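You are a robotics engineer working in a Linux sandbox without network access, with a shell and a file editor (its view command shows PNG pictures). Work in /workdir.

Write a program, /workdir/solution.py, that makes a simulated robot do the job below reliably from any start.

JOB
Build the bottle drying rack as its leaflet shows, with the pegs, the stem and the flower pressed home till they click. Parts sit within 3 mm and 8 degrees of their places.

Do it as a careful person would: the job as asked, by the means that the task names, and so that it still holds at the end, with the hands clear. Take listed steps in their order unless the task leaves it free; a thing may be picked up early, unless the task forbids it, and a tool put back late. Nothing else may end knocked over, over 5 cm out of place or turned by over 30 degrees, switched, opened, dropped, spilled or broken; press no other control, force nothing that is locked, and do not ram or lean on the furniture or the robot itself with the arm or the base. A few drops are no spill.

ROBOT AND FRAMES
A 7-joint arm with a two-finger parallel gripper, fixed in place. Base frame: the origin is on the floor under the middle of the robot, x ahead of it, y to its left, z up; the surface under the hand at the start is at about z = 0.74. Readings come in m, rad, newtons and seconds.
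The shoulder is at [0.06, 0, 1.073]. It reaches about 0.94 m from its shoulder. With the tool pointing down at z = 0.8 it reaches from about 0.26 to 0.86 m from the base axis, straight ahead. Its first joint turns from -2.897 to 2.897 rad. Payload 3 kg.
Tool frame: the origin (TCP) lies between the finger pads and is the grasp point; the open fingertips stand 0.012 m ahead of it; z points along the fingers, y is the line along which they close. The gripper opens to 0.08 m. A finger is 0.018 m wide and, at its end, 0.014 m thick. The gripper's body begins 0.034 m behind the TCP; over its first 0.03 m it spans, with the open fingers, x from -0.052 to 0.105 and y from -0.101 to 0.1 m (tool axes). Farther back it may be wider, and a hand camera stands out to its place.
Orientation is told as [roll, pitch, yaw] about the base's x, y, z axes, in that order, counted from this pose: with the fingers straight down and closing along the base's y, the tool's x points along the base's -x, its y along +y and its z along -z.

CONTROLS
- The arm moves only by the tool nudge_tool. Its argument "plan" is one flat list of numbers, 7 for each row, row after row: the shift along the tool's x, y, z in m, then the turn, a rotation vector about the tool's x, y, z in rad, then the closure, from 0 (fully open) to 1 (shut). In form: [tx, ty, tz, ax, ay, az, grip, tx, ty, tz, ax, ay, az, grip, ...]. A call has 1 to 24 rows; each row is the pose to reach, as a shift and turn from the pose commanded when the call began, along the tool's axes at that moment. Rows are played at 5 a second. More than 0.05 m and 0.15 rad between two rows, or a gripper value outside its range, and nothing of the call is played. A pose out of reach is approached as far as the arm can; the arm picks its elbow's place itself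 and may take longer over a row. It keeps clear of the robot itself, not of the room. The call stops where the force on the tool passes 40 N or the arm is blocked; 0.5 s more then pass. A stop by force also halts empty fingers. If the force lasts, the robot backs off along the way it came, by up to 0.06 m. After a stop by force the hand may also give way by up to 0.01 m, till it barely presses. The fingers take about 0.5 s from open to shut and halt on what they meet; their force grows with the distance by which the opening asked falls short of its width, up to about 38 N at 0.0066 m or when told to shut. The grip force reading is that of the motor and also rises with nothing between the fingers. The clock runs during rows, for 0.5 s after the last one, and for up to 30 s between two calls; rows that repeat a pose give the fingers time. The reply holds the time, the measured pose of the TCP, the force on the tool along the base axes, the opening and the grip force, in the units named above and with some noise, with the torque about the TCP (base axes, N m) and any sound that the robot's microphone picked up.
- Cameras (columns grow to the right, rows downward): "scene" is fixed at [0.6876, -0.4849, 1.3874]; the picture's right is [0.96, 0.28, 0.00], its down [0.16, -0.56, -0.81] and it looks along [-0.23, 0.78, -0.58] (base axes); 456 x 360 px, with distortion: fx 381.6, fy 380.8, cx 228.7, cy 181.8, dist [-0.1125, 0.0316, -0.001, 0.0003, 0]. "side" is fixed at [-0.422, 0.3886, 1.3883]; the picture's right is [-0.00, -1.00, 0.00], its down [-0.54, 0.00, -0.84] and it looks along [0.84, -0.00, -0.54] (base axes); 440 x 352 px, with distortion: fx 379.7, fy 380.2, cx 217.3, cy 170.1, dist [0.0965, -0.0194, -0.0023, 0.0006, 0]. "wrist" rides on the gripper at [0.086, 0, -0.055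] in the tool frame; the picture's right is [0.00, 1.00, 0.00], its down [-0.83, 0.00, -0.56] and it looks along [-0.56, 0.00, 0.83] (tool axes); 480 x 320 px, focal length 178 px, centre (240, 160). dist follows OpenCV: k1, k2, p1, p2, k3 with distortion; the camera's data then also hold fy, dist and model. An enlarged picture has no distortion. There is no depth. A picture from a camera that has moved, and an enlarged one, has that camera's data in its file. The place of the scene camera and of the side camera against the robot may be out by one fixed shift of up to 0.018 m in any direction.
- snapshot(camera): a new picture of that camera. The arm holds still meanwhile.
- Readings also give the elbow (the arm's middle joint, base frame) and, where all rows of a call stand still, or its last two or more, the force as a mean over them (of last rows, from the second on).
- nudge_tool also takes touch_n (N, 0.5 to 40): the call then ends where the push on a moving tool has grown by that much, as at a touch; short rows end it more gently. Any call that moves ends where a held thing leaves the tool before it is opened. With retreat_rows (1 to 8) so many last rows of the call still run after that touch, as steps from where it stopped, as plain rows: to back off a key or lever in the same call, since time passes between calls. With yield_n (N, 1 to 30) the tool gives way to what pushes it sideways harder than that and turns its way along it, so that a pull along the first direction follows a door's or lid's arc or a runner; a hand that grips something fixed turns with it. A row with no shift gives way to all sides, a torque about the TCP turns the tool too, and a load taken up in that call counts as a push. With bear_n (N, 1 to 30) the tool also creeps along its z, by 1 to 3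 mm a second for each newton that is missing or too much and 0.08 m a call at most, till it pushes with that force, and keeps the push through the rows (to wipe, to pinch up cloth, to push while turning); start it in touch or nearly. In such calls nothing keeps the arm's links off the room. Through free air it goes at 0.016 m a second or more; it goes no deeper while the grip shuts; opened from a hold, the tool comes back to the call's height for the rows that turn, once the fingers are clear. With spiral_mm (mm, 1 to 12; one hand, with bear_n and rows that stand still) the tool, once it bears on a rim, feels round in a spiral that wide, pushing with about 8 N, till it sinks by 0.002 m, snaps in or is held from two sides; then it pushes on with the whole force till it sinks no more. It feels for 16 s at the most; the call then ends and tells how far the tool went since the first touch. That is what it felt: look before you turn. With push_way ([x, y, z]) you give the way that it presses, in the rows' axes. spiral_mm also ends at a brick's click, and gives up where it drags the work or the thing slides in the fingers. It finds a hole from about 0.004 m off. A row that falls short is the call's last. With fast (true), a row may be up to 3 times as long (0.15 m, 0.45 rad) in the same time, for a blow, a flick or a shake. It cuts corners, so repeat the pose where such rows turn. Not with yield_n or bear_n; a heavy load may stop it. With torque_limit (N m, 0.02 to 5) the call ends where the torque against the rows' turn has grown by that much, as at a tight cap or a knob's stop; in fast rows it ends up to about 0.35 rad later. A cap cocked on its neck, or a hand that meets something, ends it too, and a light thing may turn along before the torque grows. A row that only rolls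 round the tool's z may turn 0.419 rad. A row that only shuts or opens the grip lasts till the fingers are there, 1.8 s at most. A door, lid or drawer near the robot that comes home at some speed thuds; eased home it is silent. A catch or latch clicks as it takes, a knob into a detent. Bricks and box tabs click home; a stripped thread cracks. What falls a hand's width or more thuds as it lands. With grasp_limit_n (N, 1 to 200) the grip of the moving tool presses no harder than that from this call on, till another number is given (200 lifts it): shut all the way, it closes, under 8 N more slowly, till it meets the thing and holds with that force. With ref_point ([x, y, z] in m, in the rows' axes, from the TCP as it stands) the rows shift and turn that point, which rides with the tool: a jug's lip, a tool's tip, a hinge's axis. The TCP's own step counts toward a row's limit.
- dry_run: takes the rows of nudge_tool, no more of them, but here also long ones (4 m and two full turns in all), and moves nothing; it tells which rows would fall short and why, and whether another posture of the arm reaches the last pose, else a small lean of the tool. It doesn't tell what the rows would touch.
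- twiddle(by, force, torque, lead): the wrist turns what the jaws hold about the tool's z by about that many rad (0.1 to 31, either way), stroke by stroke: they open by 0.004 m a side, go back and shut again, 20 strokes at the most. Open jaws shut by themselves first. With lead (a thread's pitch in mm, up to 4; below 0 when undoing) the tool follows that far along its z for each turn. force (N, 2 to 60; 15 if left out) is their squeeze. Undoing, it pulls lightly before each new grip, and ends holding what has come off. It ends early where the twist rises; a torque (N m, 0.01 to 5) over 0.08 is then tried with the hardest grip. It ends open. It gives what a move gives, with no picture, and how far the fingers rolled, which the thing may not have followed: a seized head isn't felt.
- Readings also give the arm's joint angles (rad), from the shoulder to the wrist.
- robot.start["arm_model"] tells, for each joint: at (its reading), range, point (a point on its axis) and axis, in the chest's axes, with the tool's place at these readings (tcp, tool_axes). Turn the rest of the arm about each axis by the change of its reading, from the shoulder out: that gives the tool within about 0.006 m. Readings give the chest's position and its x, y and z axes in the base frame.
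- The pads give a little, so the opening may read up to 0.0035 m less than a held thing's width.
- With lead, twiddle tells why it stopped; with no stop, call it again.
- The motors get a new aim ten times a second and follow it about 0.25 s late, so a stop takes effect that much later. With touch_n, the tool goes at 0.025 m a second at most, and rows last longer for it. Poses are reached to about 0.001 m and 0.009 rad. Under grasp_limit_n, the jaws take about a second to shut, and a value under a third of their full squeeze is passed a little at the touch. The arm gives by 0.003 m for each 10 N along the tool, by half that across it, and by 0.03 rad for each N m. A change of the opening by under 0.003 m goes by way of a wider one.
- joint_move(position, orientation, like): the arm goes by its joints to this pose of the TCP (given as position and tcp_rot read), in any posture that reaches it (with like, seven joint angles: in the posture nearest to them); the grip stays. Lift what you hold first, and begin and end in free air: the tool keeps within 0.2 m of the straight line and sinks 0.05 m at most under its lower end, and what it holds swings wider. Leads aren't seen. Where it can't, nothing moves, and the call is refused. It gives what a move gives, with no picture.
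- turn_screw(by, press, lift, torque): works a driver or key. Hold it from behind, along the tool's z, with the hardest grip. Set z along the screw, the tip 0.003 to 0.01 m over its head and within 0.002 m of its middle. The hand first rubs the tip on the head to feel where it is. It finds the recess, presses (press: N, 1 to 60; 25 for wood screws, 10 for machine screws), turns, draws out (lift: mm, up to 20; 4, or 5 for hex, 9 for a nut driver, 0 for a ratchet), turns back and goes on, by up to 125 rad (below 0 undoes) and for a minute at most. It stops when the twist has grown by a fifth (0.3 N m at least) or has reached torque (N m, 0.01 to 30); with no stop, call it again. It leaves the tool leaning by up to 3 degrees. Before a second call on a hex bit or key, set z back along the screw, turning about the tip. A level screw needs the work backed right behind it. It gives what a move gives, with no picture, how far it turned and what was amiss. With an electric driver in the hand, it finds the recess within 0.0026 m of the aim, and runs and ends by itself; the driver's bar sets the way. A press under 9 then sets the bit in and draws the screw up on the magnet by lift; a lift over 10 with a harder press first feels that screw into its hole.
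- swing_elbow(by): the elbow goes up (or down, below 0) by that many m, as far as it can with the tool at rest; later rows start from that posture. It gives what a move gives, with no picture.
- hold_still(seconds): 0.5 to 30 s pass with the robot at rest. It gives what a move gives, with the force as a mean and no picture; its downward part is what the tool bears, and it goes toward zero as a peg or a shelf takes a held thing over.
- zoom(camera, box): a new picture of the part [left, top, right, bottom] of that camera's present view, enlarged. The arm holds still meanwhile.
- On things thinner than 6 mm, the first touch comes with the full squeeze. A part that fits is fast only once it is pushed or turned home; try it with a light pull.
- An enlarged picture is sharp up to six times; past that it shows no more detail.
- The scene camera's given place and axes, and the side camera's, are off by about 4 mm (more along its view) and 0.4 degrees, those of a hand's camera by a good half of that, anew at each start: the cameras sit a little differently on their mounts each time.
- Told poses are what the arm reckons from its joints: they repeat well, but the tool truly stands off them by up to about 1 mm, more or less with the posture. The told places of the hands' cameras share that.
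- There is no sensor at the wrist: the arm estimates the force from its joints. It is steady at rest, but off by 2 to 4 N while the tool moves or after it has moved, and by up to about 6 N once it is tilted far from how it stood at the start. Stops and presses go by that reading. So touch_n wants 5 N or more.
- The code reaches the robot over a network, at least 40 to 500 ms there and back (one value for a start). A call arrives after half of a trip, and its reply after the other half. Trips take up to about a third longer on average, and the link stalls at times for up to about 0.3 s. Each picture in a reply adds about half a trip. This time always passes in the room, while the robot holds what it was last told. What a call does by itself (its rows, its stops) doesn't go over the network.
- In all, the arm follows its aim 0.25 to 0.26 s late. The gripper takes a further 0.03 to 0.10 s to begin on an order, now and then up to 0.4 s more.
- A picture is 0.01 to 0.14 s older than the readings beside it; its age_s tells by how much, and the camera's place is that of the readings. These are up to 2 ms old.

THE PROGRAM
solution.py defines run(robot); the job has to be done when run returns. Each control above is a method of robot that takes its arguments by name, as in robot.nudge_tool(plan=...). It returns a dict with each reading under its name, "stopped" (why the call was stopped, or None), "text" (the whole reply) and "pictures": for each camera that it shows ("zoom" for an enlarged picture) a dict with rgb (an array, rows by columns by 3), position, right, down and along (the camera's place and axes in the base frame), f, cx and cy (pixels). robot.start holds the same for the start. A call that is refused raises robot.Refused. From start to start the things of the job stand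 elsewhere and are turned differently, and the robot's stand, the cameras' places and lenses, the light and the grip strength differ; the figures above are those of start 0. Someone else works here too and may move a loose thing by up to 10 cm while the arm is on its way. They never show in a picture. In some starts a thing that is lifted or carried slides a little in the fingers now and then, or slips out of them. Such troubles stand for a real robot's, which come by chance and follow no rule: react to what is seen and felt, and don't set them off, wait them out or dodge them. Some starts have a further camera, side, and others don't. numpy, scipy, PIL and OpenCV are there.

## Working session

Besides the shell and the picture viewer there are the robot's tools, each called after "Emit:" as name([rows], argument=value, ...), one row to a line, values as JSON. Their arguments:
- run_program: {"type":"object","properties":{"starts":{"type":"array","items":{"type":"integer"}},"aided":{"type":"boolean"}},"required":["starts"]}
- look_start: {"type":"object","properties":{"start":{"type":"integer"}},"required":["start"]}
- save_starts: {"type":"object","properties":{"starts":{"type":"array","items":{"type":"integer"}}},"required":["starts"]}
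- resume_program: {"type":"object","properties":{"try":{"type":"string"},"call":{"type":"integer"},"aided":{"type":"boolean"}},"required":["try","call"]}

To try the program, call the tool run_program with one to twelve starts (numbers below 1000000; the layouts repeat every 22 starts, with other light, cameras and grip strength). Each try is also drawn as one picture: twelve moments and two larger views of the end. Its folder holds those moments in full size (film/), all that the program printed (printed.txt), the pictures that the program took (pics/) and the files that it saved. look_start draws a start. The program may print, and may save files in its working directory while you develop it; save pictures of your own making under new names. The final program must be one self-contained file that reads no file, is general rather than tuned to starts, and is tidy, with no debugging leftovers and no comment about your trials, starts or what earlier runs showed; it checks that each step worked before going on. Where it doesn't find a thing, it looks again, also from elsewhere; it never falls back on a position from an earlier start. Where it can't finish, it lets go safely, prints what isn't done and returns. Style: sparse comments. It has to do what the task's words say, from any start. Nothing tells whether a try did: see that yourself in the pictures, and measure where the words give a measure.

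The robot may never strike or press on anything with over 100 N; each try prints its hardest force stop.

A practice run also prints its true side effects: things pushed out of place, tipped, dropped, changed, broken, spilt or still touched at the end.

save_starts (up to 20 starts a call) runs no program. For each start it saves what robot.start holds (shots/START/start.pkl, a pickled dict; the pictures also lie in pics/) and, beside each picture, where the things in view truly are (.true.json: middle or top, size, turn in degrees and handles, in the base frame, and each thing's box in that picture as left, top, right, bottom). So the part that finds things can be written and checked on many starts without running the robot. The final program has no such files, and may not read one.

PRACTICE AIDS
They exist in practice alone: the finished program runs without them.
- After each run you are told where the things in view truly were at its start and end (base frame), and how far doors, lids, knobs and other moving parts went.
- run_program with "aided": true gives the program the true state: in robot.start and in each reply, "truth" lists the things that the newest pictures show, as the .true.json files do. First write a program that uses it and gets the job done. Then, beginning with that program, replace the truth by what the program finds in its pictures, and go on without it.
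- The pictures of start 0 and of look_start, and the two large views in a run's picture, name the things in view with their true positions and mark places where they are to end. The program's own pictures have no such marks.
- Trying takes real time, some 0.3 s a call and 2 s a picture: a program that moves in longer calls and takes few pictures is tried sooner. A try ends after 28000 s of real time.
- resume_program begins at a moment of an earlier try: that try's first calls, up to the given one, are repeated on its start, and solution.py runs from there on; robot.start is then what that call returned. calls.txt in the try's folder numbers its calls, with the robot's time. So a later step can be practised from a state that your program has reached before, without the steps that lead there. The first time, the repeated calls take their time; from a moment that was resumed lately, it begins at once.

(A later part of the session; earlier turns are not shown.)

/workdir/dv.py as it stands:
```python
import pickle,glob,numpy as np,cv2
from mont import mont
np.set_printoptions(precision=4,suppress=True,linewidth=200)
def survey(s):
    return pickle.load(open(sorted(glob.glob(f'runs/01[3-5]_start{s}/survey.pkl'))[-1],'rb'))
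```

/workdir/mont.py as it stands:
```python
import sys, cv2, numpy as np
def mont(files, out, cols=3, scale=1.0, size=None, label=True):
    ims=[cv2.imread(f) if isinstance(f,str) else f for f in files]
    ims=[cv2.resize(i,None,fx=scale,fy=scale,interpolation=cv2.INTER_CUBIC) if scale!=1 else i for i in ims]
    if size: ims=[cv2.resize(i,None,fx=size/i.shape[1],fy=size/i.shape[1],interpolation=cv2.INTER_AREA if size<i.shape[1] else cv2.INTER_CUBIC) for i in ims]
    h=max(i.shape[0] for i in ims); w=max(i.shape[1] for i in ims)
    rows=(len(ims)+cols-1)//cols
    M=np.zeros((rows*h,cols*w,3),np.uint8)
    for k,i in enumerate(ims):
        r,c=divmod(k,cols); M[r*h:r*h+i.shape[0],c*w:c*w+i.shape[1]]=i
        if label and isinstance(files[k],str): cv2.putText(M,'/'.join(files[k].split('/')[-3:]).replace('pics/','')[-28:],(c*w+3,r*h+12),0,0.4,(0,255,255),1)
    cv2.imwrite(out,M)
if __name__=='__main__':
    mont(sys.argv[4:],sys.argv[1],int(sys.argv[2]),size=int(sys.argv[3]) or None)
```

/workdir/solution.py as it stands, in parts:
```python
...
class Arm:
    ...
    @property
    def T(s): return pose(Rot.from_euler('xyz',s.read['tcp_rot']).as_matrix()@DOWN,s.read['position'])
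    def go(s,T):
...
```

View /workdir/v/a.png

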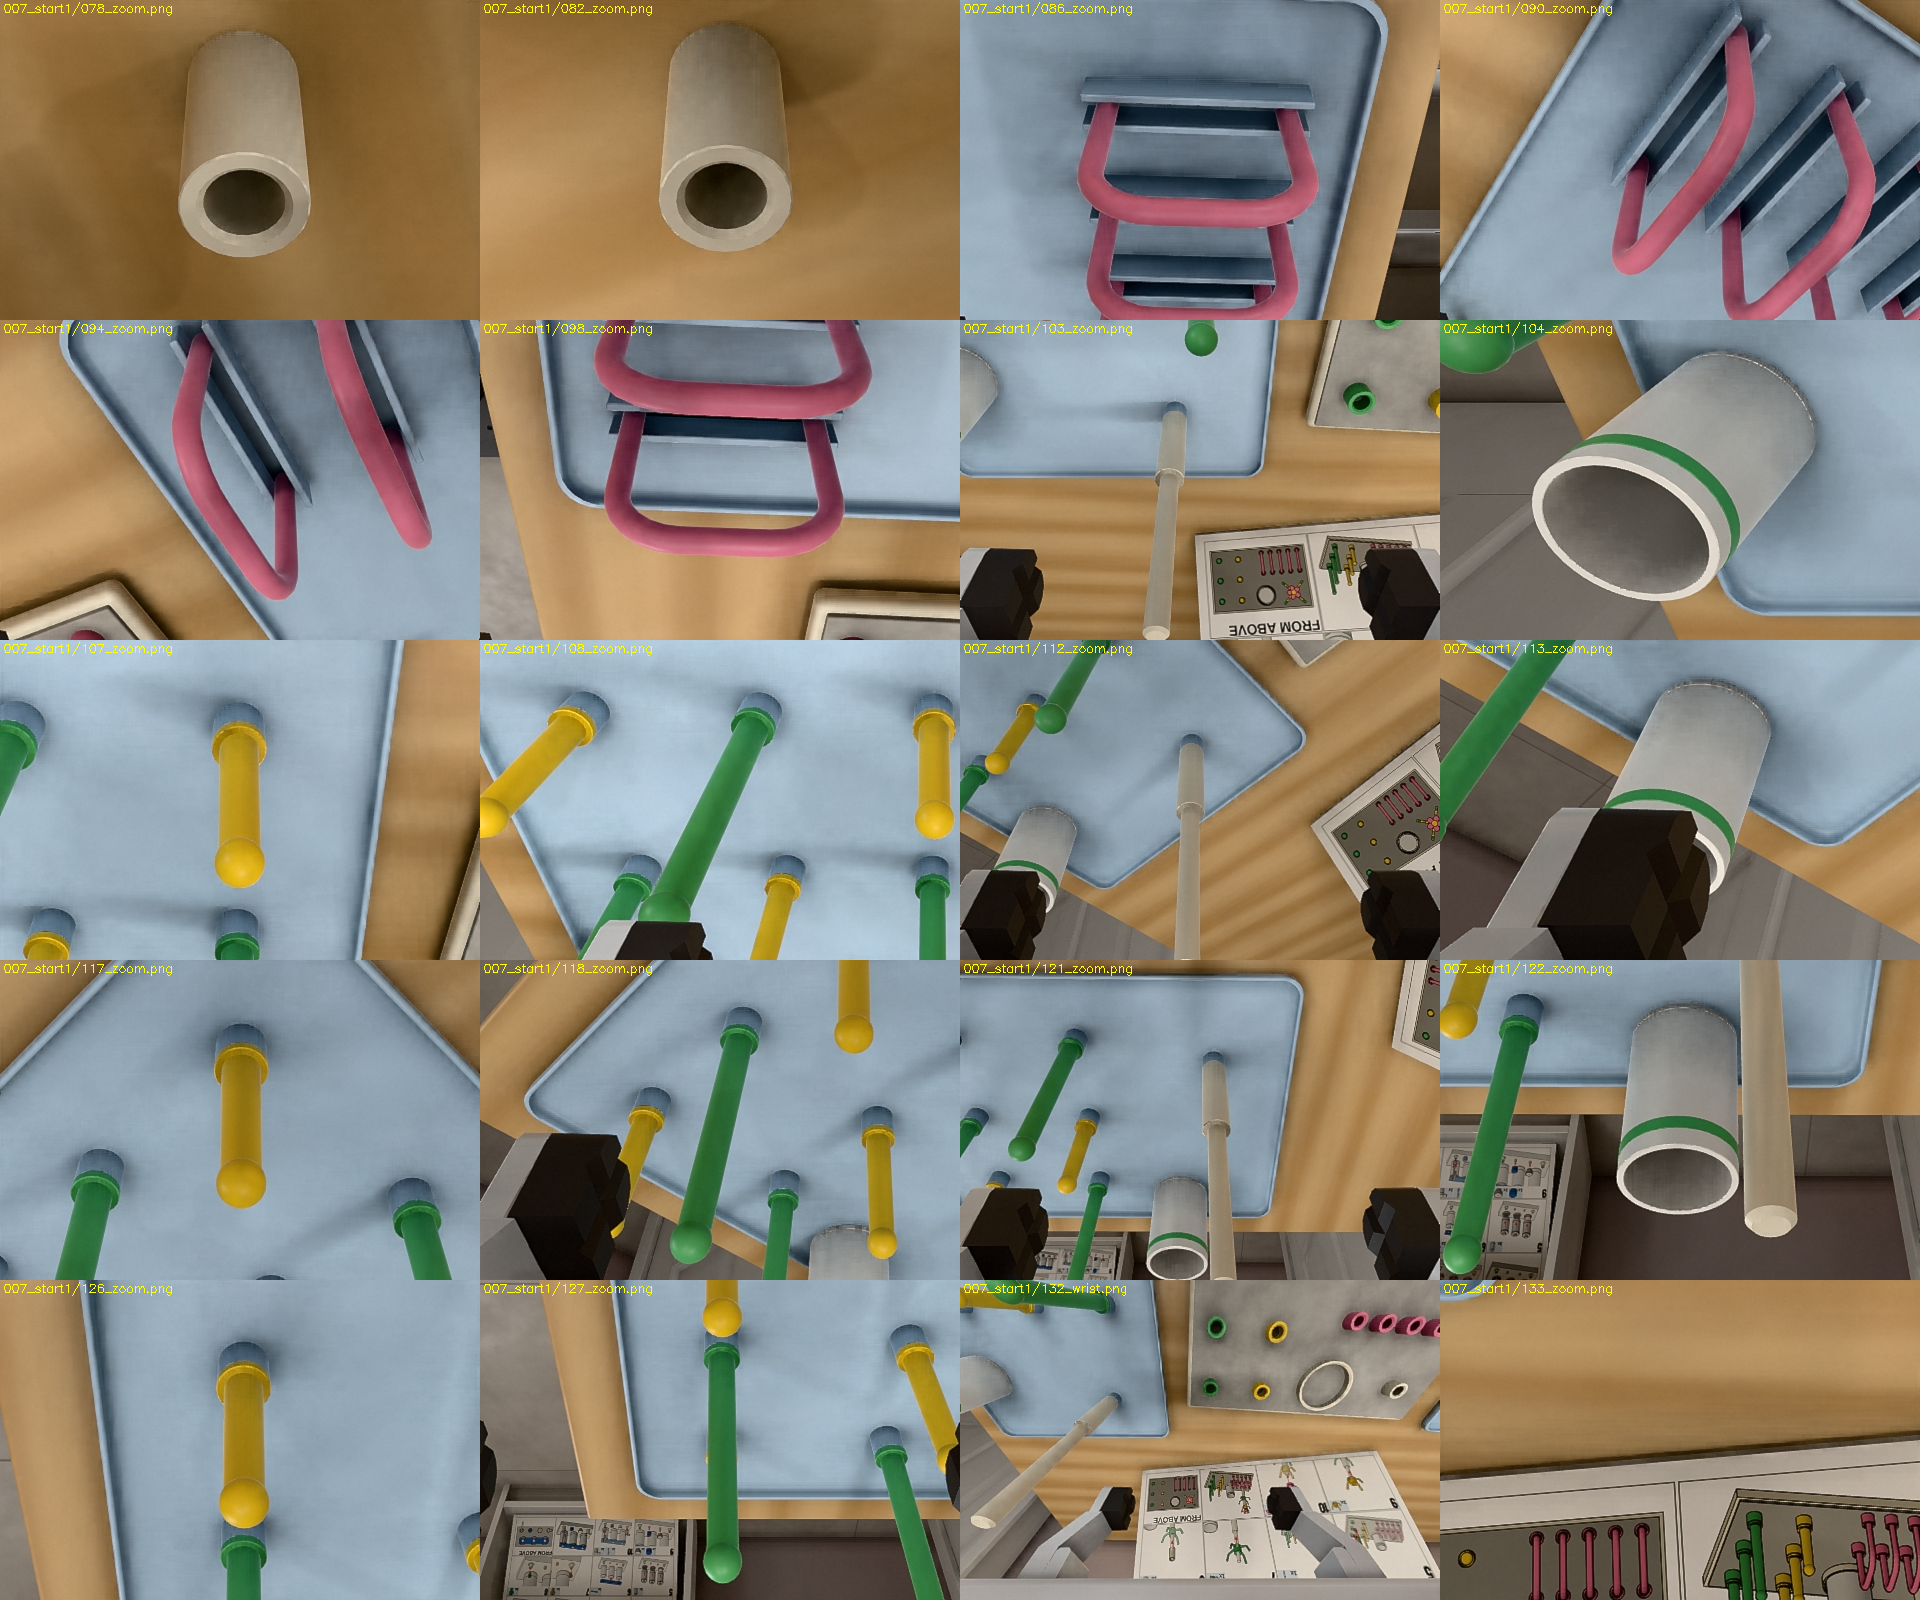

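View /workdir/v/b.png

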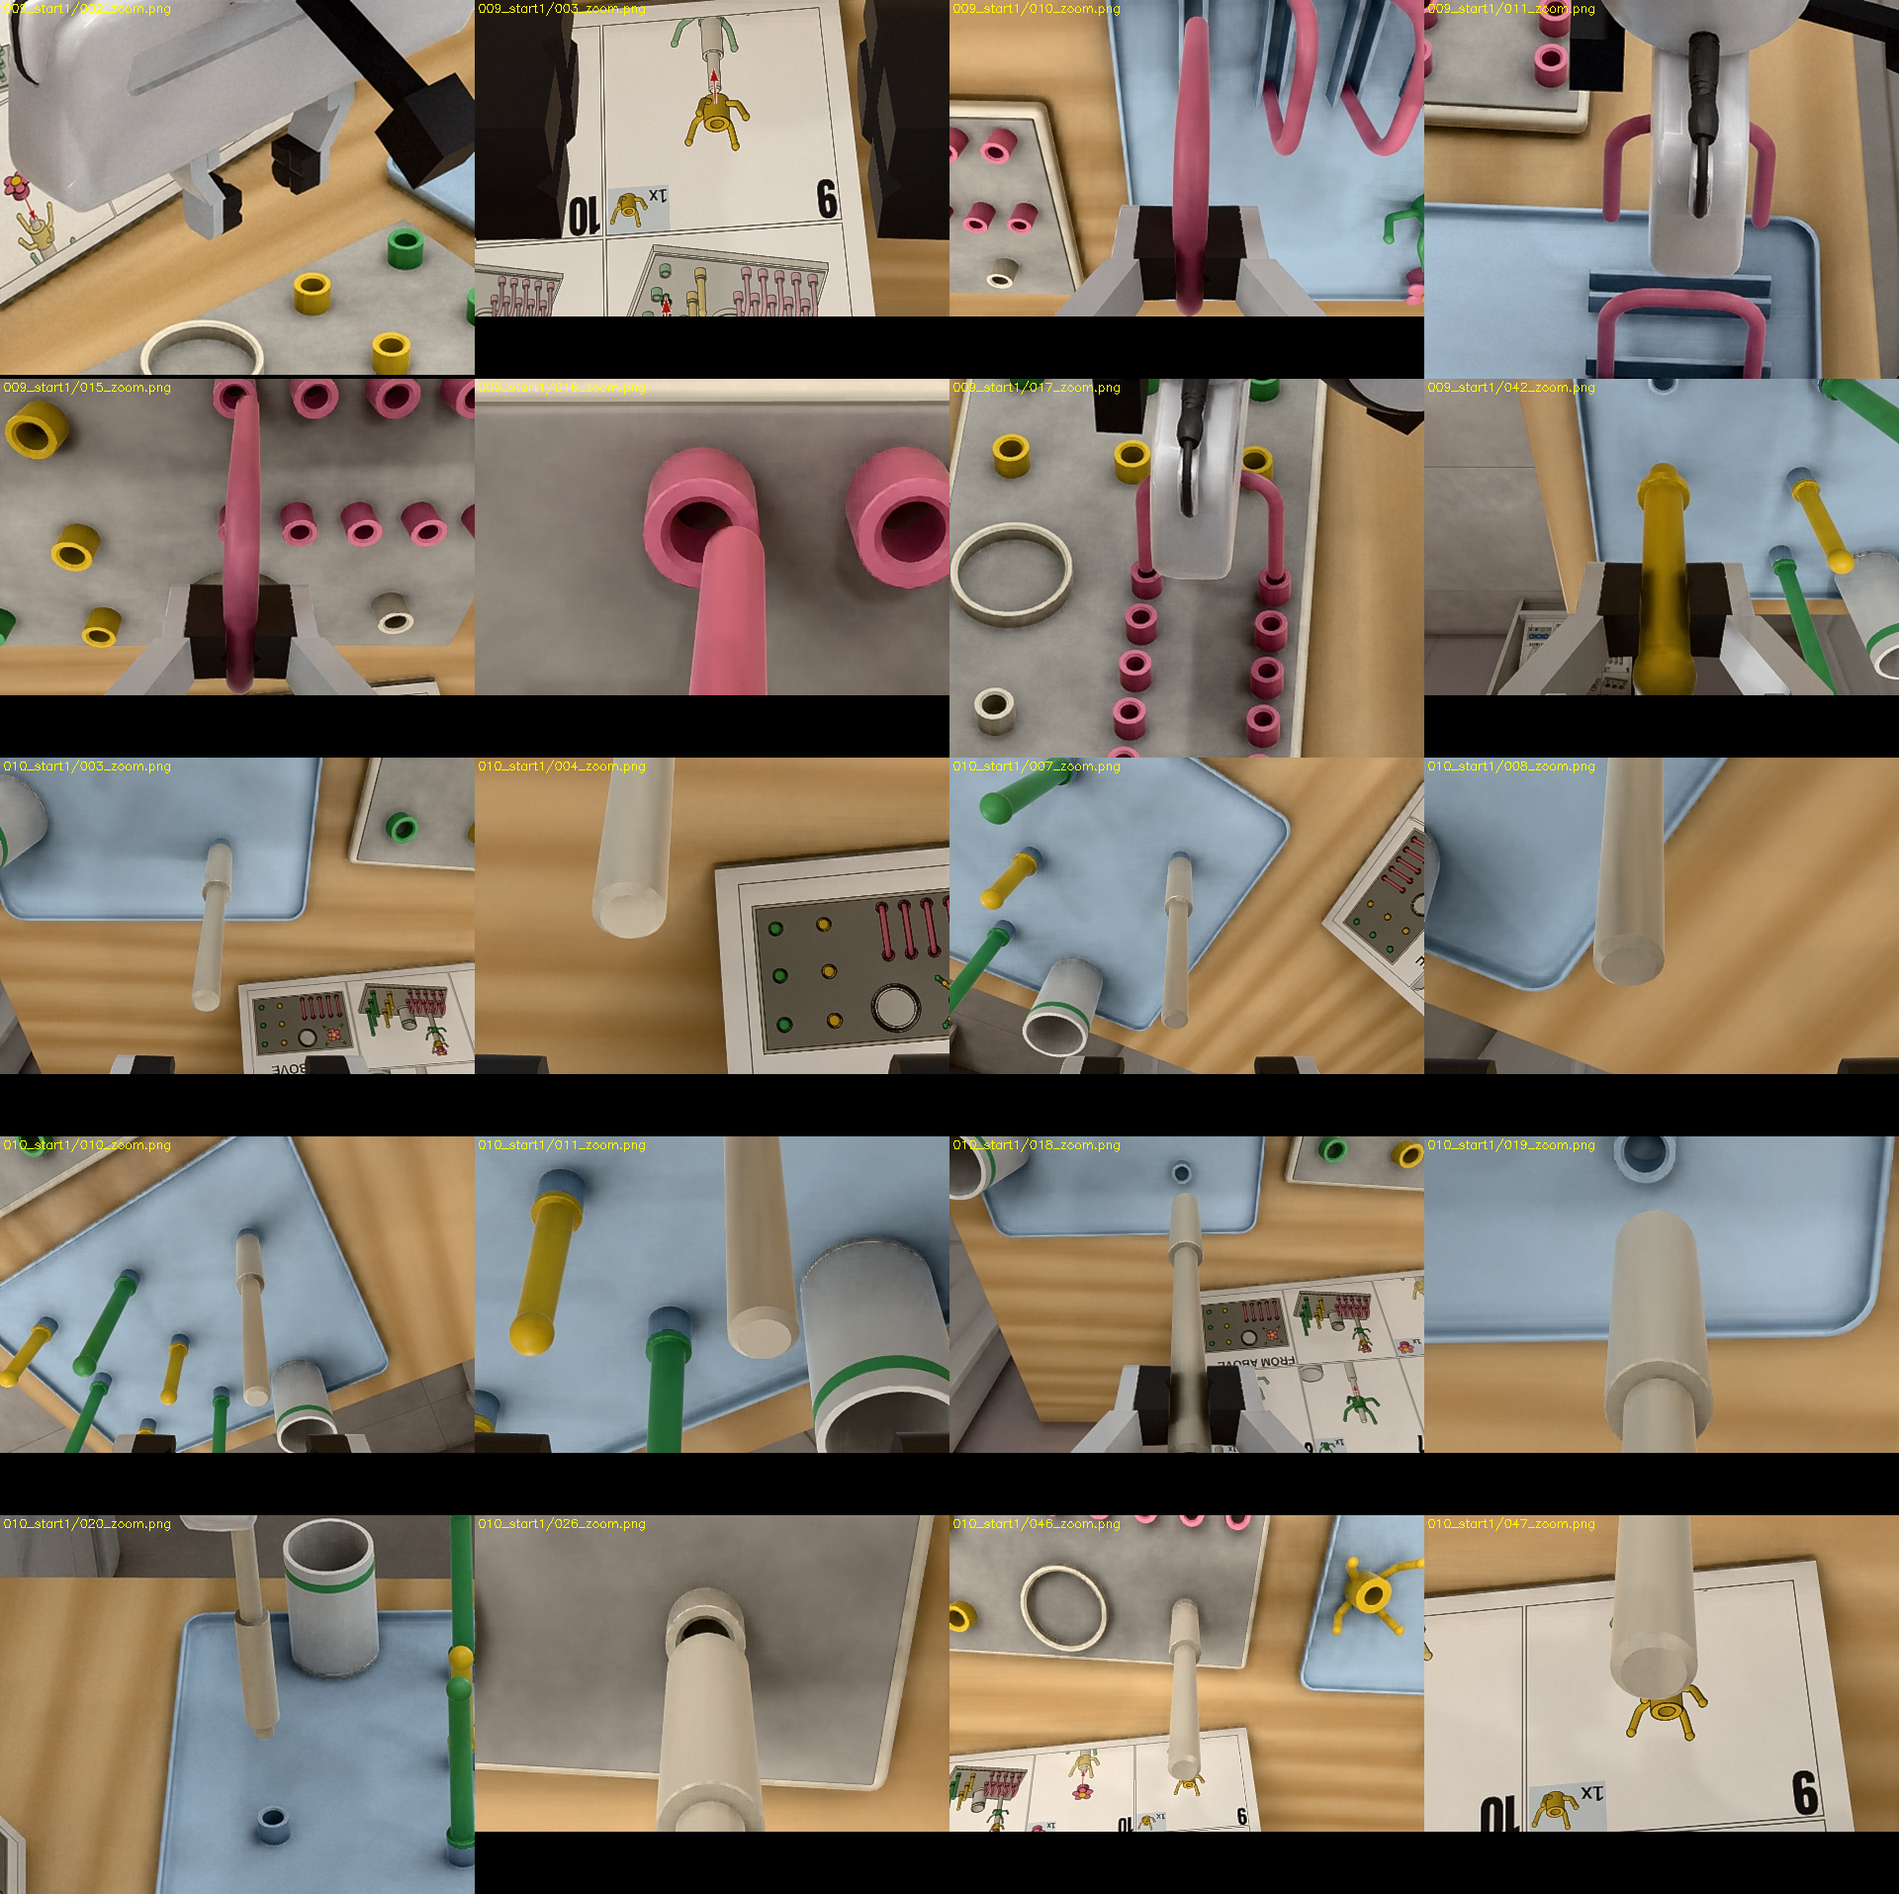

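```bash
mkdir -p /workdir/src && cd /workdir && cat > src/a_geometry.py <<'E'
"""Builds the bottle drying rack, guided by the hand camera and by touch."""
import cv2
import numpy as np
from scipy import ndimage
from scipy.spatial import cKDTree
from scipy.spatial.transform import Rotation

norm, inv = np.linalg.norm, np.linalg.inv
X, Y, UP = np.eye(3)
TABLE = 0.74
TURN = 2 * np.pi
rng = np.random.default_rng(0)


# ---------------------------------------------------------------- poses

def unit(v):
    return v / np.maximum(norm(v, axis=-1, keepdims=True), 1e-12)


def ramp(x, low, high):
    return np.clip((x - low) / (high - low), 0, 1)


def wrap(angle):
    return (angle + np.pi) % TURN - np.pi


def rot(v):
    return Rotation.from_rotvec(v).as_matrix()


def rotvec(R):
    return Rotation.from_matrix(R).as_rotvec()


def pose(R=np.eye(3), p=(0, 0, 0)):
    T = np.eye(4)
    T[:3, :3], T[:3, 3] = R, p
    return T


def shift(v):
    return pose(p=v)


def spin(angle, axis=UP):
    return pose(rot(axis * angle))


def twist(x):
    return pose(rot(x[3:6]), x[:3])


def apply(T, points):
    return points @ T[:3, :3].T + T[:3, 3]


def heading(v):
    return np.arctan2(v[1], v[0])


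def lean(T):
    return np.arccos(np.clip(T[2, 2], -1, 1))


def circle(angles):
    return np.stack([np.cos(angles), np.sin(angles), np.zeros_like(angles)], -1)


def grid(low, high, step):
    axes = [np.arange(a, b + 1e-9, step) for a, b in zip(low, high)]
    return np.stack(np.meshgrid(*axes, indexing='ij'), -1).reshape(-1, len(axes))


def thin(points, count):
    return points[rng.permutation(len(points))[:count]]


def pointing_down(point, yaw=0., pitch=0.):
    """Tool pose; the camera looks along the yaw, and a positive pitch raises it."""
    return pose(rot(UP * yaw) @ rot(Y * (np.pi + pitch)), point)


# ---------------------------------------------------------------- shapes
# An outline is a list of (points, tangents, outward normals) as seen from an eye.

def flanks(a, b, radius, eye):
    axis = unit(b - a)
    toward = eye - a - axis * ((eye - a) @ axis)
    sine = min(radius / max(norm(toward), 1e-9), 0.999)
    count = int(np.clip(norm(b - a) / 0.003, 2, 20))
    line = a + np.outer((np.arange(count) + 0.5) / count, b - a)
    sides = [unit(toward) * sine + side * np.cross(axis, unit(toward)) * np.sqrt(1 - sine ** 2)
             for side in (1, -1)]
    return [(line + radius * n, np.tile(axis, (count, 1)), np.tile(n, (count, 1))) for n in sides]


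class Rod:
    def __init__(self, a, b, radius):
        self.a, self.b, self.radius = np.array(a, float), np.array(b, float), radius

    def distance(self, points):
        along = self.b - self.a
        t = np.clip((points - self.a) @ along / (along @ along), 0, 1)
        return norm(points - self.a - t[..., None] * along, axis=-1) - self.radius

    def outline(self, eye):
        return flanks(self.a, self.b, self.radius, eye)


class Tube:
    def __init__(self, low, high, radius, bore=0., chamfer=0., at=(0, 0)):
        self.a, self.b = np.r_[at, low], np.r_[at, high]
        self.radius, self.bore, self.chamfer = radius, bore, chamfer

    def distance(self, points):
        across = norm(points[..., :2] - self.a[:2], axis=-1) - self.radius
        return np.maximum(across, np.maximum(self.a[2] - points[..., 2], points[..., 2] - self.b[2]))

    def outline(self, eye):
        out = circle(np.linspace(0, TURN, 20 if self.radius < 0.02 else 48, endpoint=False))
        along = np.cross(UP, out)
        curves = flanks(self.a, self.b, self.radius, eye)
        for end, inward in ((self.a, UP), (self.b, -UP)):
            curves.append((end + self.radius * out, along, out))
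            if self.bore and (end - eye) @ inward > 0:
                curves.append((end + inward * self.chamfer + self.bore * out, along, -out))
        return curves


class Egg:
    def __init__(self, centre, radii, yaw=0.):
        self.centre, self.axes = np.array(centre, float), rot(UP * yaw) * radii
        self.inverse = inv(self.axes)

    def distance(self, points):
        q = (points - self.centre) @ self.inverse.T
        return (norm(q, axis=-1) - 1) / np.maximum(norm(unit(q) @ self.inverse, axis=-1), 100)

    def outline(self, eye):
        w = self.inverse @ (eye - self.centre)
        u = unit(np.cross(w, [0.3, 0.9, 0.1]))
        basis = np.array([u, np.cross(unit(w), u), unit(w)])
        out = circle(np.linspace(0, TURN, 20, endpoint=False))
        sine = min(1 / norm(w), 0.999)
        q = (out * np.sqrt(1 - sine ** 2) + UP * sine) @ basis
        along = np.cross(UP, out) @ basis
        return [(self.centre + q @ self.axes.T, unit(along @ self.axes.T), unit(q @ self.inverse))]


PINK, GREEN, YELLOW, PALE = range(4)


class Shape:
    """Coloured solids in the thing's own frame: origin at its foot, z up.

    `fold` is its symmetry about z, 0 for a round thing.
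    """

    def __init__(self, name, solids, fold, size):
        self.name, self.solids, self.fold = name, solids, fold
        self.colour = solids[0][0]
        size = np.array(size)
        step = max(0.002, (np.prod(size + 0.03) / 1e5) ** (1 / 3))
        points = grid(-size * [0.5, 0.5, 0] - 0.016, size * [0.5, 0.5, 1] + 0.016, step)
        points += rng.uniform(-0.5, 0.5, points.shape) * step
        each = np.array([solid.distance(points) for _, solid in solids])
        depth = each.min(0)
        tagged = np.c_[points, np.array([colour for colour, _ in solids])[each.argmin(0)]]
        self.inside = thin(tagged[(depth < -0.0015) & (depth > -0.005)], 100)
        self.around = thin(tagged[(depth > 0.008) & (depth < 0.015) & (points[:, 2] > 0)], 100)
        skin = points[abs(depth) < step / 2]
        self.skin = skin[np.unique(np.round(skin / 0.005), axis=0, return_index=True)[1]]
        self.middle = UP * size[2] / 2
        self.height = size[2]

    def distance(self, points):
        return np.min([solid.distance(points) for _, solid in self.solids], axis=0)

    def outline(self, eye):
        """Points of the edges that the eye sees, with tangents, normals and colours."""
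        curves = [(*curve, np.full(len(curve[0]), colour))
                  for colour, solid in self.solids for curve in solid.outline(eye)]
        points, along, out, colours = map(np.concatenate, zip(*curves))
        rays = points[:, None] + unit(eye - points)[:, None] * np.r_[0, np.geomspace(6e-4, 0.09, 28)][:, None]
        seen = self.distance(rays).min(1) > -0.0002
        return points[seen], along[seen], out[seen], colours[seen]

    def turns(self, step):
        span = TURN / max(self.fold, 1)
        return np.linspace(0, span, max(1, round(span / step)) if self.fold else 1, endpoint=False)


def painted(colour, *solids):
    return [(colour, solid) for solid in solids]


def hoop_shape():
    bend = [(0, 0.013 + 0.02 * np.cos(a), 0.052 + 0.02 * np.sin(a)) for a in np.linspace(0, TURN / 4, 5)]
    half = np.array([(0, 0.033, 0.004), *bend])
    line = np.r_[half, half[::-1] * [1, -1, 1]]
    solids = [Rod(a, b, 0.004) for a, b in zip(line, line[1:])] + [Egg(line[i], 0.004) for i in (0, -1)]
    return Shape('hoop', painted(PINK, *solids), 2, (0.008, 0.074, 0.076))


def peg_shape(name, colour, height):
    ball = UP * (height - 0.007)
    solids = Tube(0, 0.012, 0.0055), Tube(0.012, 0.0155, 0.0095), Rod(UP * 0.019, ball, 0.0062), Egg(ball, 0.007)
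    return Shape(name, painted(colour, *solids), 0, (0.019, 0.019, height))


def ring_shape(name, colour, reach):
    solids = [Tube(0, 0.026, 0.0125, 0.0065)]
    for out in circle((np.arange(4) + 0.5) * TURN / 4):
        elbow, tip = out * (reach - 0.008) + UP * 0.014, out * reach + UP * 0.032
        solids += [Rod(out * 0.012 + UP * 0.0076, elbow, 0.0029), Rod(elbow, tip, 0.0029), Egg(tip, 0.0035)]
    return Shape(name, painted(colour, *solids), 4, (1.6 * reach, 1.6 * reach, 0.035))


def flower_shape():
    petals = [Egg(circle(a) * 0.0131 + UP * 0.017, (0.0089, 0.0074, 0.003), a) for a in np.arange(5) * TURN / 5]
    solids = painted(PINK, Tube(0, 0.016, 0.0123), *petals) + painted(YELLOW, Egg(UP * 0.02, (0.008, 0.008, 0.0037)))
    return Shape('flower', solids, 5, (0.044, 0.044, 0.024))


HOOP_SEATS = [(-0.0165 - 0.03 * i, -0.0485) for i in range(5)]
SHORT_SEATS = [(0.063, y) for y in (-0.065, 0, 0.065)]
TALL_SEATS = [(0.128, y) for y in (-0.065, 0, 0.065)]
STEM_SEAT, POT_SEAT = (-0.107, 0.051), (-0.017, 0.0545)
PLATE, SOCKET_TOP = 0.019, 0.033


def base_shape():
    def sockets(colour, seats, radius, bore):
        return painted(colour, *[Tube(PLATE, SOCKET_TOP, radius, bore, 0.0015, seat) for seat in seats])

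    legs = [(x, y + side) for x, y in HOOP_SEATS for side in (-0.033, 0.033)]
    solids = (sockets(PINK, legs, 0.0082, 0.0044) + sockets(YELLOW, SHORT_SEATS, 0.0098, 0.006)
              + sockets(GREEN, TALL_SEATS, 0.0098, 0.006) + sockets(PALE, [STEM_SEAT], 0.0098, 0.006)
              + painted(PALE, Tube(PLATE, 0.028, 0.0316, 0.0278, 0., POT_SEAT)))
    return Shape('base', solids, 1, (0.32, 0.2, SOCKET_TOP))


BASE = base_shape()
HOOP = hoop_shape()
POT = Shape('pot', painted(PALE, Tube(0, 0.08, 0.027, 0.024)), 0, (0.054, 0.054, 0.08))
SHORT = peg_shape('short peg', YELLOW, 0.084)
TALL = peg_shape('tall peg', GREEN, 0.129)
STEM = Shape('stem', painted(PALE, Tube(0, 0.012, 0.0055), Tube(0.012, 0.084, 0.009), Tube(0.084, 0.188, 0.0058)),
             0, (0.018, 0.018, 0.189))
WIDE = ring_shape('wide ring', GREEN, 0.044)
SLEEVE = Shape('sleeve', painted(PALE, Tube(0, 0.04, 0.0104, 0.0062, 0.001)), 0, (0.021, 0.021, 0.04))
NARROW = ring_shape('narrow ring', YELLOW, 0.033)
FLOWER = flower_shape()


def box(x, y, z):
    return np.array([x, y, z], float).T


def hand_boxes(opening):
    """Fingers first, then the body, the camera and the wrist, in the tool frame."""
    fingers = [box((-0.0095, 0.0095), sorted(side * (opening / 2 + np.array(y))), z)
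               for side in (1, -1) for y, z in (((0, 0.015), (-0.012, 0.012)), ((0.004, 0.028), (-0.036, -0.008)))]
    return fingers + [box((-0.023, 0.023), (-0.102, 0.102), (-0.06, -0.034)),
                      box((-0.032, 0.032), (-0.104, 0.104), (-0.11, -0.055)),
                      box((-0.052, -0.02), (-0.017, 0.017), (-0.11, -0.045)),
                      box((0.066, 0.113), (-0.019, 0.019), (-0.09, -0.043)),
                      box((-0.05, 0.09), (-0.05, 0.05), (-0.13, -0.085)),
                      box((-0.08, 0.08), (-0.08, 0.08), (-0.3, -0.125))]


def box_distance(boxes, points):
    boxes = np.array(boxes)
    q = np.maximum(boxes[:, 0] - points[..., None, :], points[..., None, :] - boxes[:, 1])
    return (norm(np.maximum(q, 0), axis=-1) + np.minimum(q.max(-1), 0)).min(-1)


def corners(block):
    return block[grid((0, 0, 0), (1, 1, 1), 1).astype(int), np.arange(3)]
E
cat > src/b_vision.py <<'E'


# ---------------------------------------------------------------- vision

class Camera:
    """What is learnt about the hand camera: its true place on the mount, and its colour cast."""

    def __init__(self):
        self.mount = np.eye(4)
        self.grey = np.array([1.07, 1, 0.92])


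class View:
    def __init__(self, camera, picture, tool, opening):
        self.camera, self.tool = camera, tool
        axes = np.array([picture['right'], picture['down'], picture['along']]).T
        self.told = pose(rot(rotvec(axes)), picture['position'])
        self.f, self.centre = picture['f'], np.array([picture['cx'], picture['cy']]) - 0.5
        self.rgb = np.asarray(picture['rgb'], np.float32)[..., :3]
        lab = cv2.GaussianBlur(cv2.cvtColor(self.rgb / 255, cv2.COLOR_RGB2Lab), (0, 0), 1.)
        self.slopes = np.gradient(lab, axis=1), np.gradient(lab, axis=0)
        self.paint()
        self.clear = np.ones(self.rgb.shape[:2], np.float32)
        for block in hand_boxes(opening)[:5]:
            pixels = self.project(apply(tool, corners(block + [[-0.002], [0.002]])))[0]
            cv2.fillConvexPoly(self.clear, cv2.convexHull(np.round(pixels).astype(np.int32)), 0)

    def paint(self):
        """How well each pixel matches the parts' four colours, and the wood or a mat."""
        log = np.log(cv2.GaussianBlur(self.rgb, (0, 0), 0.7) / self.camera.grey.astype(np.float32) + 8)
        a, b = log[..., 0] - log[..., 1], log[..., 1] - log[..., 2]
        pink = ramp(a - b, 0.12, 0.35) * ramp(a, 0.05, 0.2)
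        green = ramp(b - a, 0.2, 0.5) * ramp(-a, 0.03, 0.2)
        yellow = ramp(b - 2.2 * a, 0.05, 0.35) * ramp(b, 0.3, 0.6) * ramp(a, -0.2, -0.08)
        pale = ramp(a + b, -0.24, -0.12) * ramp(a + b, 0.42, 0.24) * ramp(abs(a - b), 0.25, 0.12)
        self.colours = np.dstack([pink, green, yellow, pale])
        wood = (a + b > 0.3) & (a > 0.03) & (b > a - 0.06) & (yellow < 0.5)
        self.bare = wood | ((a + b < -0.17) & (abs(a - b) < 0.16))

    @property
    def frame(self):
        return self.told @ self.camera.mount

    def project(self, points, mount=None):
        """Pixels of the points, and how many pixels a metre spans there."""
        q = apply(inv(self.frame if mount is None else self.told @ mount), points)
        scale = self.f / np.maximum(q[..., 2], 0.005)
        return q[..., :2] * scale[..., None] + self.centre, scale

    def sample(self, image, pixels, how=cv2.INTER_LINEAR):
        flat = np.clip(pixels, -50, 3000).reshape(-1, 2).astype(np.float32)
        rows = np.resize(flat, (len(flat) // 256 + 1, 256, 2))
        values = cv2.remap(image, rows, None, how).reshape(-1, *image.shape[2:])
        return values[:len(flat)].reshape(*pixels.shape[:-1], *image.shape[2:])

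    def warp(self, image, plane, size):
        """The image as it falls on a plane, whose pose is scaled to cells."""
        K = np.array([[self.f, 0, self.centre[0]], [0, self.f, self.centre[1]], [0, 0, 1]])
        H = K @ (inv(self.frame) @ plane)[:3, [0, 1, 3]]
        ahead = H[2, 0] * np.arange(size[0]) + H[2, 1] * np.arange(size[1])[:, None] + H[2, 2] > 0.02
        return cv2.warpPerspective(image, H, size, flags=cv2.INTER_LINEAR | cv2.WARP_INVERSE_MAP), ahead


class Volume:
    """For the space over a rectangle of the table: how far the views agree on each colour."""
    STEP, RISE, MARGIN = 0.003, 0.004, 0.2

    def __init__(self, views, centre, size):
        self.views, self.levels = views, {}
        self.cells = tuple(int(side / self.STEP) for side in size)
        self.frame = centre @ shift([-size[0] / 2, -size[1] / 2, -centre[2, 3]])

    def level(self, k):
        if k not in self.levels:
            plane = self.frame @ pose(np.diag([self.STEP, self.STEP, 1]), UP * k * self.RISE)
            total, seen = 0, 0.5
            for view in self.views:
                clear, ahead = view.warp(view.clear, plane, self.cells)
                weight = clear * ahead
                total = total + view.warp(view.colours, plane, self.cells)[0] * weight[..., None]
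                seen = seen + weight
            level = (total / np.maximum(seen - 0.5, 1.4)[..., None]) ** 2
            pad = round(self.MARGIN / self.STEP)
            self.levels[k] = np.pad(np.uint8(level * 255).transpose(2, 0, 1), ((0, 0), (pad, pad), (pad, pad)))
        return self.levels[k]

    def cover(self, points, T):
        """For each place on the table, the share of the tagged points that meet their colour."""
        total = np.zeros(self.cells[::-1], np.uint16)
        q = apply(T, points[:, :3])
        cells = np.round((q + [self.MARGIN, self.MARGIN, 0]) / [self.STEP, self.STEP, self.RISE]).astype(int)
        for (i, j, k), colour in zip(cells, points[:, 3].astype(int)):
            total += self.level(k)[colour, j:j + self.cells[1], i:i + self.cells[0]]
        return total / (255. * len(points))

    def scan(self, shape, attitudes, count):
        """The best places for the shape in any of the attitudes, as (score, pose)."""
        scores = np.array([self.cover(shape.inside, T) - self.cover(shape.around, T) for T in attitudes])
        best, which = scores.max(0), scores.argmax(0)
        peaks = np.argwhere((best == ndimage.maximum_filter(best, 9)) & (best > 0.05))
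        peaks = sorted(map(tuple, peaks), key=lambda peak: -best[peak])[:count]
        return [(best[j, i], self.frame @ shift([i * self.STEP, j * self.STEP, 0]) @ attitudes[which[j, i]])
                for j, i in peaks]


def hidden(points, eye, blockers):
    """Which of the points lie behind the blockers' points, seen from the eye."""
    if not len(blockers):
        return np.zeros(len(points), bool)
    gap, nearest = cKDTree(unit(blockers - eye)).query(unit(points - eye), 6)
    ranges = np.r_[norm(blockers - eye, axis=1), np.inf][nearest]
    return ((gap * ranges < 0.004) & (ranges < norm(points - eye, axis=1)[:, None] - 0.003)).any(1)


class Trace:
    """A shape's outline in one view, with the picture's edges that lie within reach across it."""

    def __init__(self, shape, T, view, mount, reach, blockers):
        self.view = view
        eye = (view.told @ mount)[:3, 3]
        points, along, out, colours = shape.outline(apply(inv(T), eye))
        pixels, scale = view.project(apply(T, points), mount)
        keep = (view.sample(view.clear, pixels) > 0.99) & ~hidden(apply(T, points), eye, blockers)
        self.points, self.pixels, self.scale = points[keep], pixels[keep], scale[keep]
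        tangent, outward = (view.project(apply(T, self.points + 1e-4 * d[keep]), mount)[0] - self.pixels
                            for d in (along, out))
        normal = unit(tangent)[:, ::-1] * [1, -1]
        self.normal = normal * np.where((normal * outward).sum(1, keepdims=True) < 0, -1, 1)
        self.gaps, self.weights = self.edges(reach, colours[keep])

    def edges(self, reach, colours):
        view, normal = self.view, self.normal[:, None]
        steps = np.linspace(-1, 1, 49) * np.maximum(reach, 2.5 / self.scale)[:, None]
        pixels = self.pixels[:, None] + normal * (steps * self.scale[:, None])[..., None]
        gx, gy = (view.sample(slope, pixels, cv2.INTER_CUBIC) for slope in view.slopes)
        nx, ny = normal[..., :1], normal[..., 1:]
        strength = norm(gx * nx + gy * ny, axis=-1) - 0.7 * norm(gy * nx - gx * ny, axis=-1)
        own = view.sample(view.colours, pixels - 2.5 * normal)[np.arange(len(colours)), :, colours]
        peak = (strength >= ndimage.maximum_filter1d(strength, 5, axis=1)) & (strength > 0.25)
        peak[:, [0, -1]] = False
        weight = peak * strength / (abs(strength) + 1.2) * (0.15 + 0.85 * own) * view.sample(view.clear, pixels)
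        best = np.argsort(-weight, axis=1)[:, :3]
        return np.take_along_axis(steps, best, 1), np.take_along_axis(weight, best, 1)

    def moved(self, T, mount):
        pixels = self.view.project(apply(T, self.points), mount)[0]
        return ((pixels - self.pixels) * self.normal).sum(1) / self.scale


def align(shape, views, place, size, reaches, blockers=()):
    """Lays the shape's outline on the pictures' edges.

    place(x) gives the shape's pose and the camera's mount; x has a standard normal prior.
    Returns x and the share of the outline that found its edge.
    """
    x = np.zeros(size)
    for reach in reaches:
        T, mount = place(x)
        traces = [Trace(shape, T, view, mount, reach, blockers) for view in views]
        gaps, weights, scale = (np.concatenate([getattr(t, name) for t in traces])
                                for name in ('gaps', 'weights', 'scale'))
        if len(gaps) < 15:
            return x, 0.
        J = np.array([np.concatenate([t.moved(*place(x + 1e-3 * e)) for t in traces]) for e in np.eye(size)]).T / 1e-3
        noise = np.hypot(0.00015, 0.5 / scale)[:, None]
        step = search(x, J, gaps, weights, reach) if reach > 0.002 else np.zeros(size)
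        for width in np.geomspace(reach / 3, reach / 6, 5):
            misfit = gaps - (J @ step)[:, None]
            spread = np.hypot(width, noise)
            match = weights * np.exp(-0.5 * (misfit / spread) ** 2)
            trust = 0.3 * match * match / (match.sum(1, keepdims=True) + 0.05) / spread ** 2
            step = np.linalg.solve(J.T * trust.sum(1) @ J + np.eye(size), J.T @ (trust * gaps).sum(1) - x)
        x = x + step
    return x, (weights * np.exp(-0.5 * (misfit / (2.5 * noise)) ** 2)).max(1).mean()


def search(x, J, gaps, weights, reach):
    """The step that brings most of the outline onto edges, by a random search that narrows."""
    some = rng.permutation(len(J))[:400]
    J, gaps, weights = (a[some].astype(np.float32) for a in (J, gaps, weights))
    spread = inv(J.T @ J / (len(J) * (0.5 * reach) ** 2) + np.eye(len(x)))
    steps = np.zeros((1, len(x)))
    for width in reach * np.array([0.25, 0.2, 0.15, 0.12, 0.1]):
        noise = rng.multivariate_normal(np.zeros(len(x)), spread, 300)
        steps = np.r_[steps, steps[rng.integers(len(steps), size=300)] + noise]
        misfit = gaps - (steps.astype(np.float32) @ J.T)[..., None]
        score = 100 * (weights * np.exp(-0.5 * (misfit / np.float32(width)) ** 2)).max(2).mean(1)
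        steps = steps[np.argsort(0.5 * ((x + steps) ** 2).sum(1) - score)[:20]]
        spread = spread * 0.4
    return steps[0]


def fit(shape, T, views, spread, reach, blockers=(), pivot=None):
    """Refines a pose; spread is its doubt as shift and turn along the pivot's axes."""
    pivot = shift(T[:3, 3]) if pivot is None else pivot
    rest = inv(pivot) @ T

    def place(x):
        return pivot @ twist(x * spread) @ rest, views[0].camera.mount

    x, quality = align(shape, views, place, 6, [reach, reach / 2, 0.001, 0.0007], blockers)
    return place(x)[0], quality


def calibrate(camera, base, views):
    """Finds the base and the camera's true place on its mount together."""
    start = camera.mount

    def place(x):
        return (base @ twist(x[:6] * [0.005, 0.005, 0.0004, 0.002, 0.002, 0.03]),
                start @ twist(x[6:] * [0.003, 0.003, 0.003, 0.004, 0.004, 0.004]))

    x, quality = align(BASE, views, place, 12, [0.008, 0.005, 0.0025, 0.0012, 0.0008])
    base, camera.mount = place(x)
    plate = apply(base, grid((0.015, -0.07, PLATE), (0.035, 0.0, PLATE), 0.01))
    greys = np.concatenate([view.sample(view.rgb, view.project(plate)[0]) for view in views])
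    greys = greys[(greys.min(1) > 30) & (greys.max(1) < 250)]
    if len(greys) > 10:
        camera.grey = np.median(greys / greys[:, 1:2], axis=0)
    return base, quality
E
cat > build.sh <<'E'
#!/bin/bash
cd /workdir; cat src/[a-f]_*.py > core.py
if [ "$1" = final ]; then cp core.py solution.py; elif [ "$1" = dev ]; then cat core.py src/z_dev.py > solution.py; fi
E
chmod +x build.sh; ./build.sh
cat >> dv.py <<'E'
import core
from core import *
def sviews(s,cam):
    S=survey(s); return {k:[View(cam,p,T,w) for t,p,T,w in S['log'] if t==k] for k in('near','far','spin','tilt')},S['truth']
def draw(view,items,z=2):
    im=cv2.resize(np.uint8(view.rgb[...,::-1]*(.75+.25*view.clear[...,None])),None,fx=z,fy=z,interpolation=cv2.INTER_CUBIC)
    for shape,T in items:
        P=shape.outline(apply(inv(T),view.frame[:3,3]))[0]
        for u in view.project(apply(T,P))[0]:
            if abs(u).max()<3000: cv2.circle(im,tuple(np.round((u+.5)*z-.5).astype(int).tolist()),1,(255,0,0),-1)
    return im
NAMES={'plate hoop':HOOP,'wide branch ring':WIDE,'narrow branch ring':NARROW,'spacer sleeve':SLEEVE,'spoon pot':POT,'short bottle peg':SHORT,'tall bottle peg':TALL,'drying rack base':BASE}
E
cat > t_base.py <<'E'
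from dv import *
import time,sys
ims=[]
for s in range(12):
    cam=Camera(); V,truth=sviews(s,cam); t0=time.time()
    vol=Volume(V['near'],shift([.25,0,0]),(1.1,1.6))
    c=vol.scan(BASE,[shift(UP*TABLE)@spin(a) for a in BASE.turns(.09)],3); t1=time.time()
    B,q=calibrate(cam,c[0][1],V['spin']+V['tilt']); t2=time.time()
    b=[t for t in truth if 'base' in t['name']][0]
    print(s,[round(x[0],2) for x in c],'coarse',(c[0][1][:2,3]-b['centre'][:2])*1e3,'fine',(B[:3,3]-np.r_[b['centre'][:2],.74])*1e3,round(np.degrees(wrap(heading(B[:,0])-np.radians(b['yaw']))),1),'q %.2f'%q,cam.mount[:3,3]*1e3,rotvec(cam.mount[:3,:3]),'%.1f %.1f'%(t1-t0,t2-t1))
    ims.append(draw(V['spin'][1],[(BASE,B)]))
mont(ims[::2],'v/a.png',2)
E
python3 t_base.py
```

```text
0 [np.float64(0.51), np.float64(0.31), np.float64(0.29)] coarse [5. 2.] fine [ 0.9196  0.976  -1.0659] 0.2 q 0.84 [-0.069   1.1474 -5.5108] [ 0.0035  0.     -0.002 ] 1.0 1.1
1 [np.float64(0.62), np.float64(0.36), np.float64(0.36)] coarse [-1.  2.] fine [ 0.2894 -0.3163 -0.5887] 0.2 q 0.84 [-0.9     1.8024 -2.0015] [0.0008 0.0016 0.0006] 0.7 1.1
2 [np.float64(0.58), np.float64(0.35), np.float64(0.34)] coarse [-1. -5.] fine [ 1.081  -2.9411 -0.4849] -0.7 q 0.84 [ 2.1468  1.1639 -2.0779] [0.0022 0.0032 0.0035] 0.8 1.1
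3 [np.float64(0.64), np.float64(0.37), np.float64(0.35)] coarse [6. 3.] fine [ 0.7869  0.388  -0.6066] 0.1 q 0.84 [ 0.2005 -4.0326 -0.6926] [-0.0029 -0.0006 -0.0037] 0.9 1.2
4 [np.float64(0.56), np.float64(0.35), np.float64(0.34)] coarse [ 5. -3.] fine [ 1.2483 -3.6056 -0.4349] 0.2 q 0.84 [-1.982  -2.1731 -2.7289] [-0.0048 -0.0014 -0.0057] 0.9 1.1
5 [np.float64(0.64), np.float64(0.37), np.float64(0.36)] coarse [4. 0.] fine [ 1.6066 -0.7325 -0.4781] -0.2 q 0.84 [-0.1441  0.5009 -2.9721] [ 0.     -0.0018  0.0043] 0.7 1.1
6 [np.float64(0.58), np.float64(0.36), np.float64(0.32)] coarse [-4. -1.] fine [ 0.1628 -0.5982 -0.431 ] -0.2 q 0.85 [1.0775 2.3884 4.4267] [-0.0009  0.0021 -0.0007] 0.9 1.1
7 [np.float64(0.57), np.float64(0.35), np.float64(0.34)] coarse [-4.  3.] fine [-0.638  -0.5532 -0.4759] -0.6 q 0.85 [-2.1546  0.033   0.3027] [ 0.001  -0.002   0.0037] 0.7 1.1
8 [np.float64(0.58), np.float64(0.35), np.float64(0.33)] coarse [ 4. -3.] fine [ 2.3841 -1.1733 -1.3052] -0.3 q 0.84 [ 1.1864 -0.6557  5.1565] [-0.0024 -0.0034  0.0011] 0.9 1.1
9 [np.float64(0.63), np.float64(0.36), np.float64(0.33)] coarse [ 6. -1.] fine [ 3.3807 -2.4642 -0.3171] 0.1 q 0.85 [ 0.7812 -1.2698 -3.612 ] [-0.0013  0.0001 -0.0001] 0.8 1.1
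10 [np.float64(0.49), np.float64(0.35), np.float64(0.31)] coarse [-1.  2.] fine [-0.3785  0.6509  0.2659] -0.9 q 0.84 [-1.7396  0.54    4.3373] [ 0.0009 -0.003  -0.0007] 0.9 1.1
11 [np.float64(0.56), np.float64(0.35), np.float64(0.33)] coarse [1. 2.] fine [ 3.0892  0.5384 -0.3529] -0.7 q 0.81 [0.8433 0.0804 4.3357] [-0.0029 -0.0041  0.0014] 0.7 1.1
```

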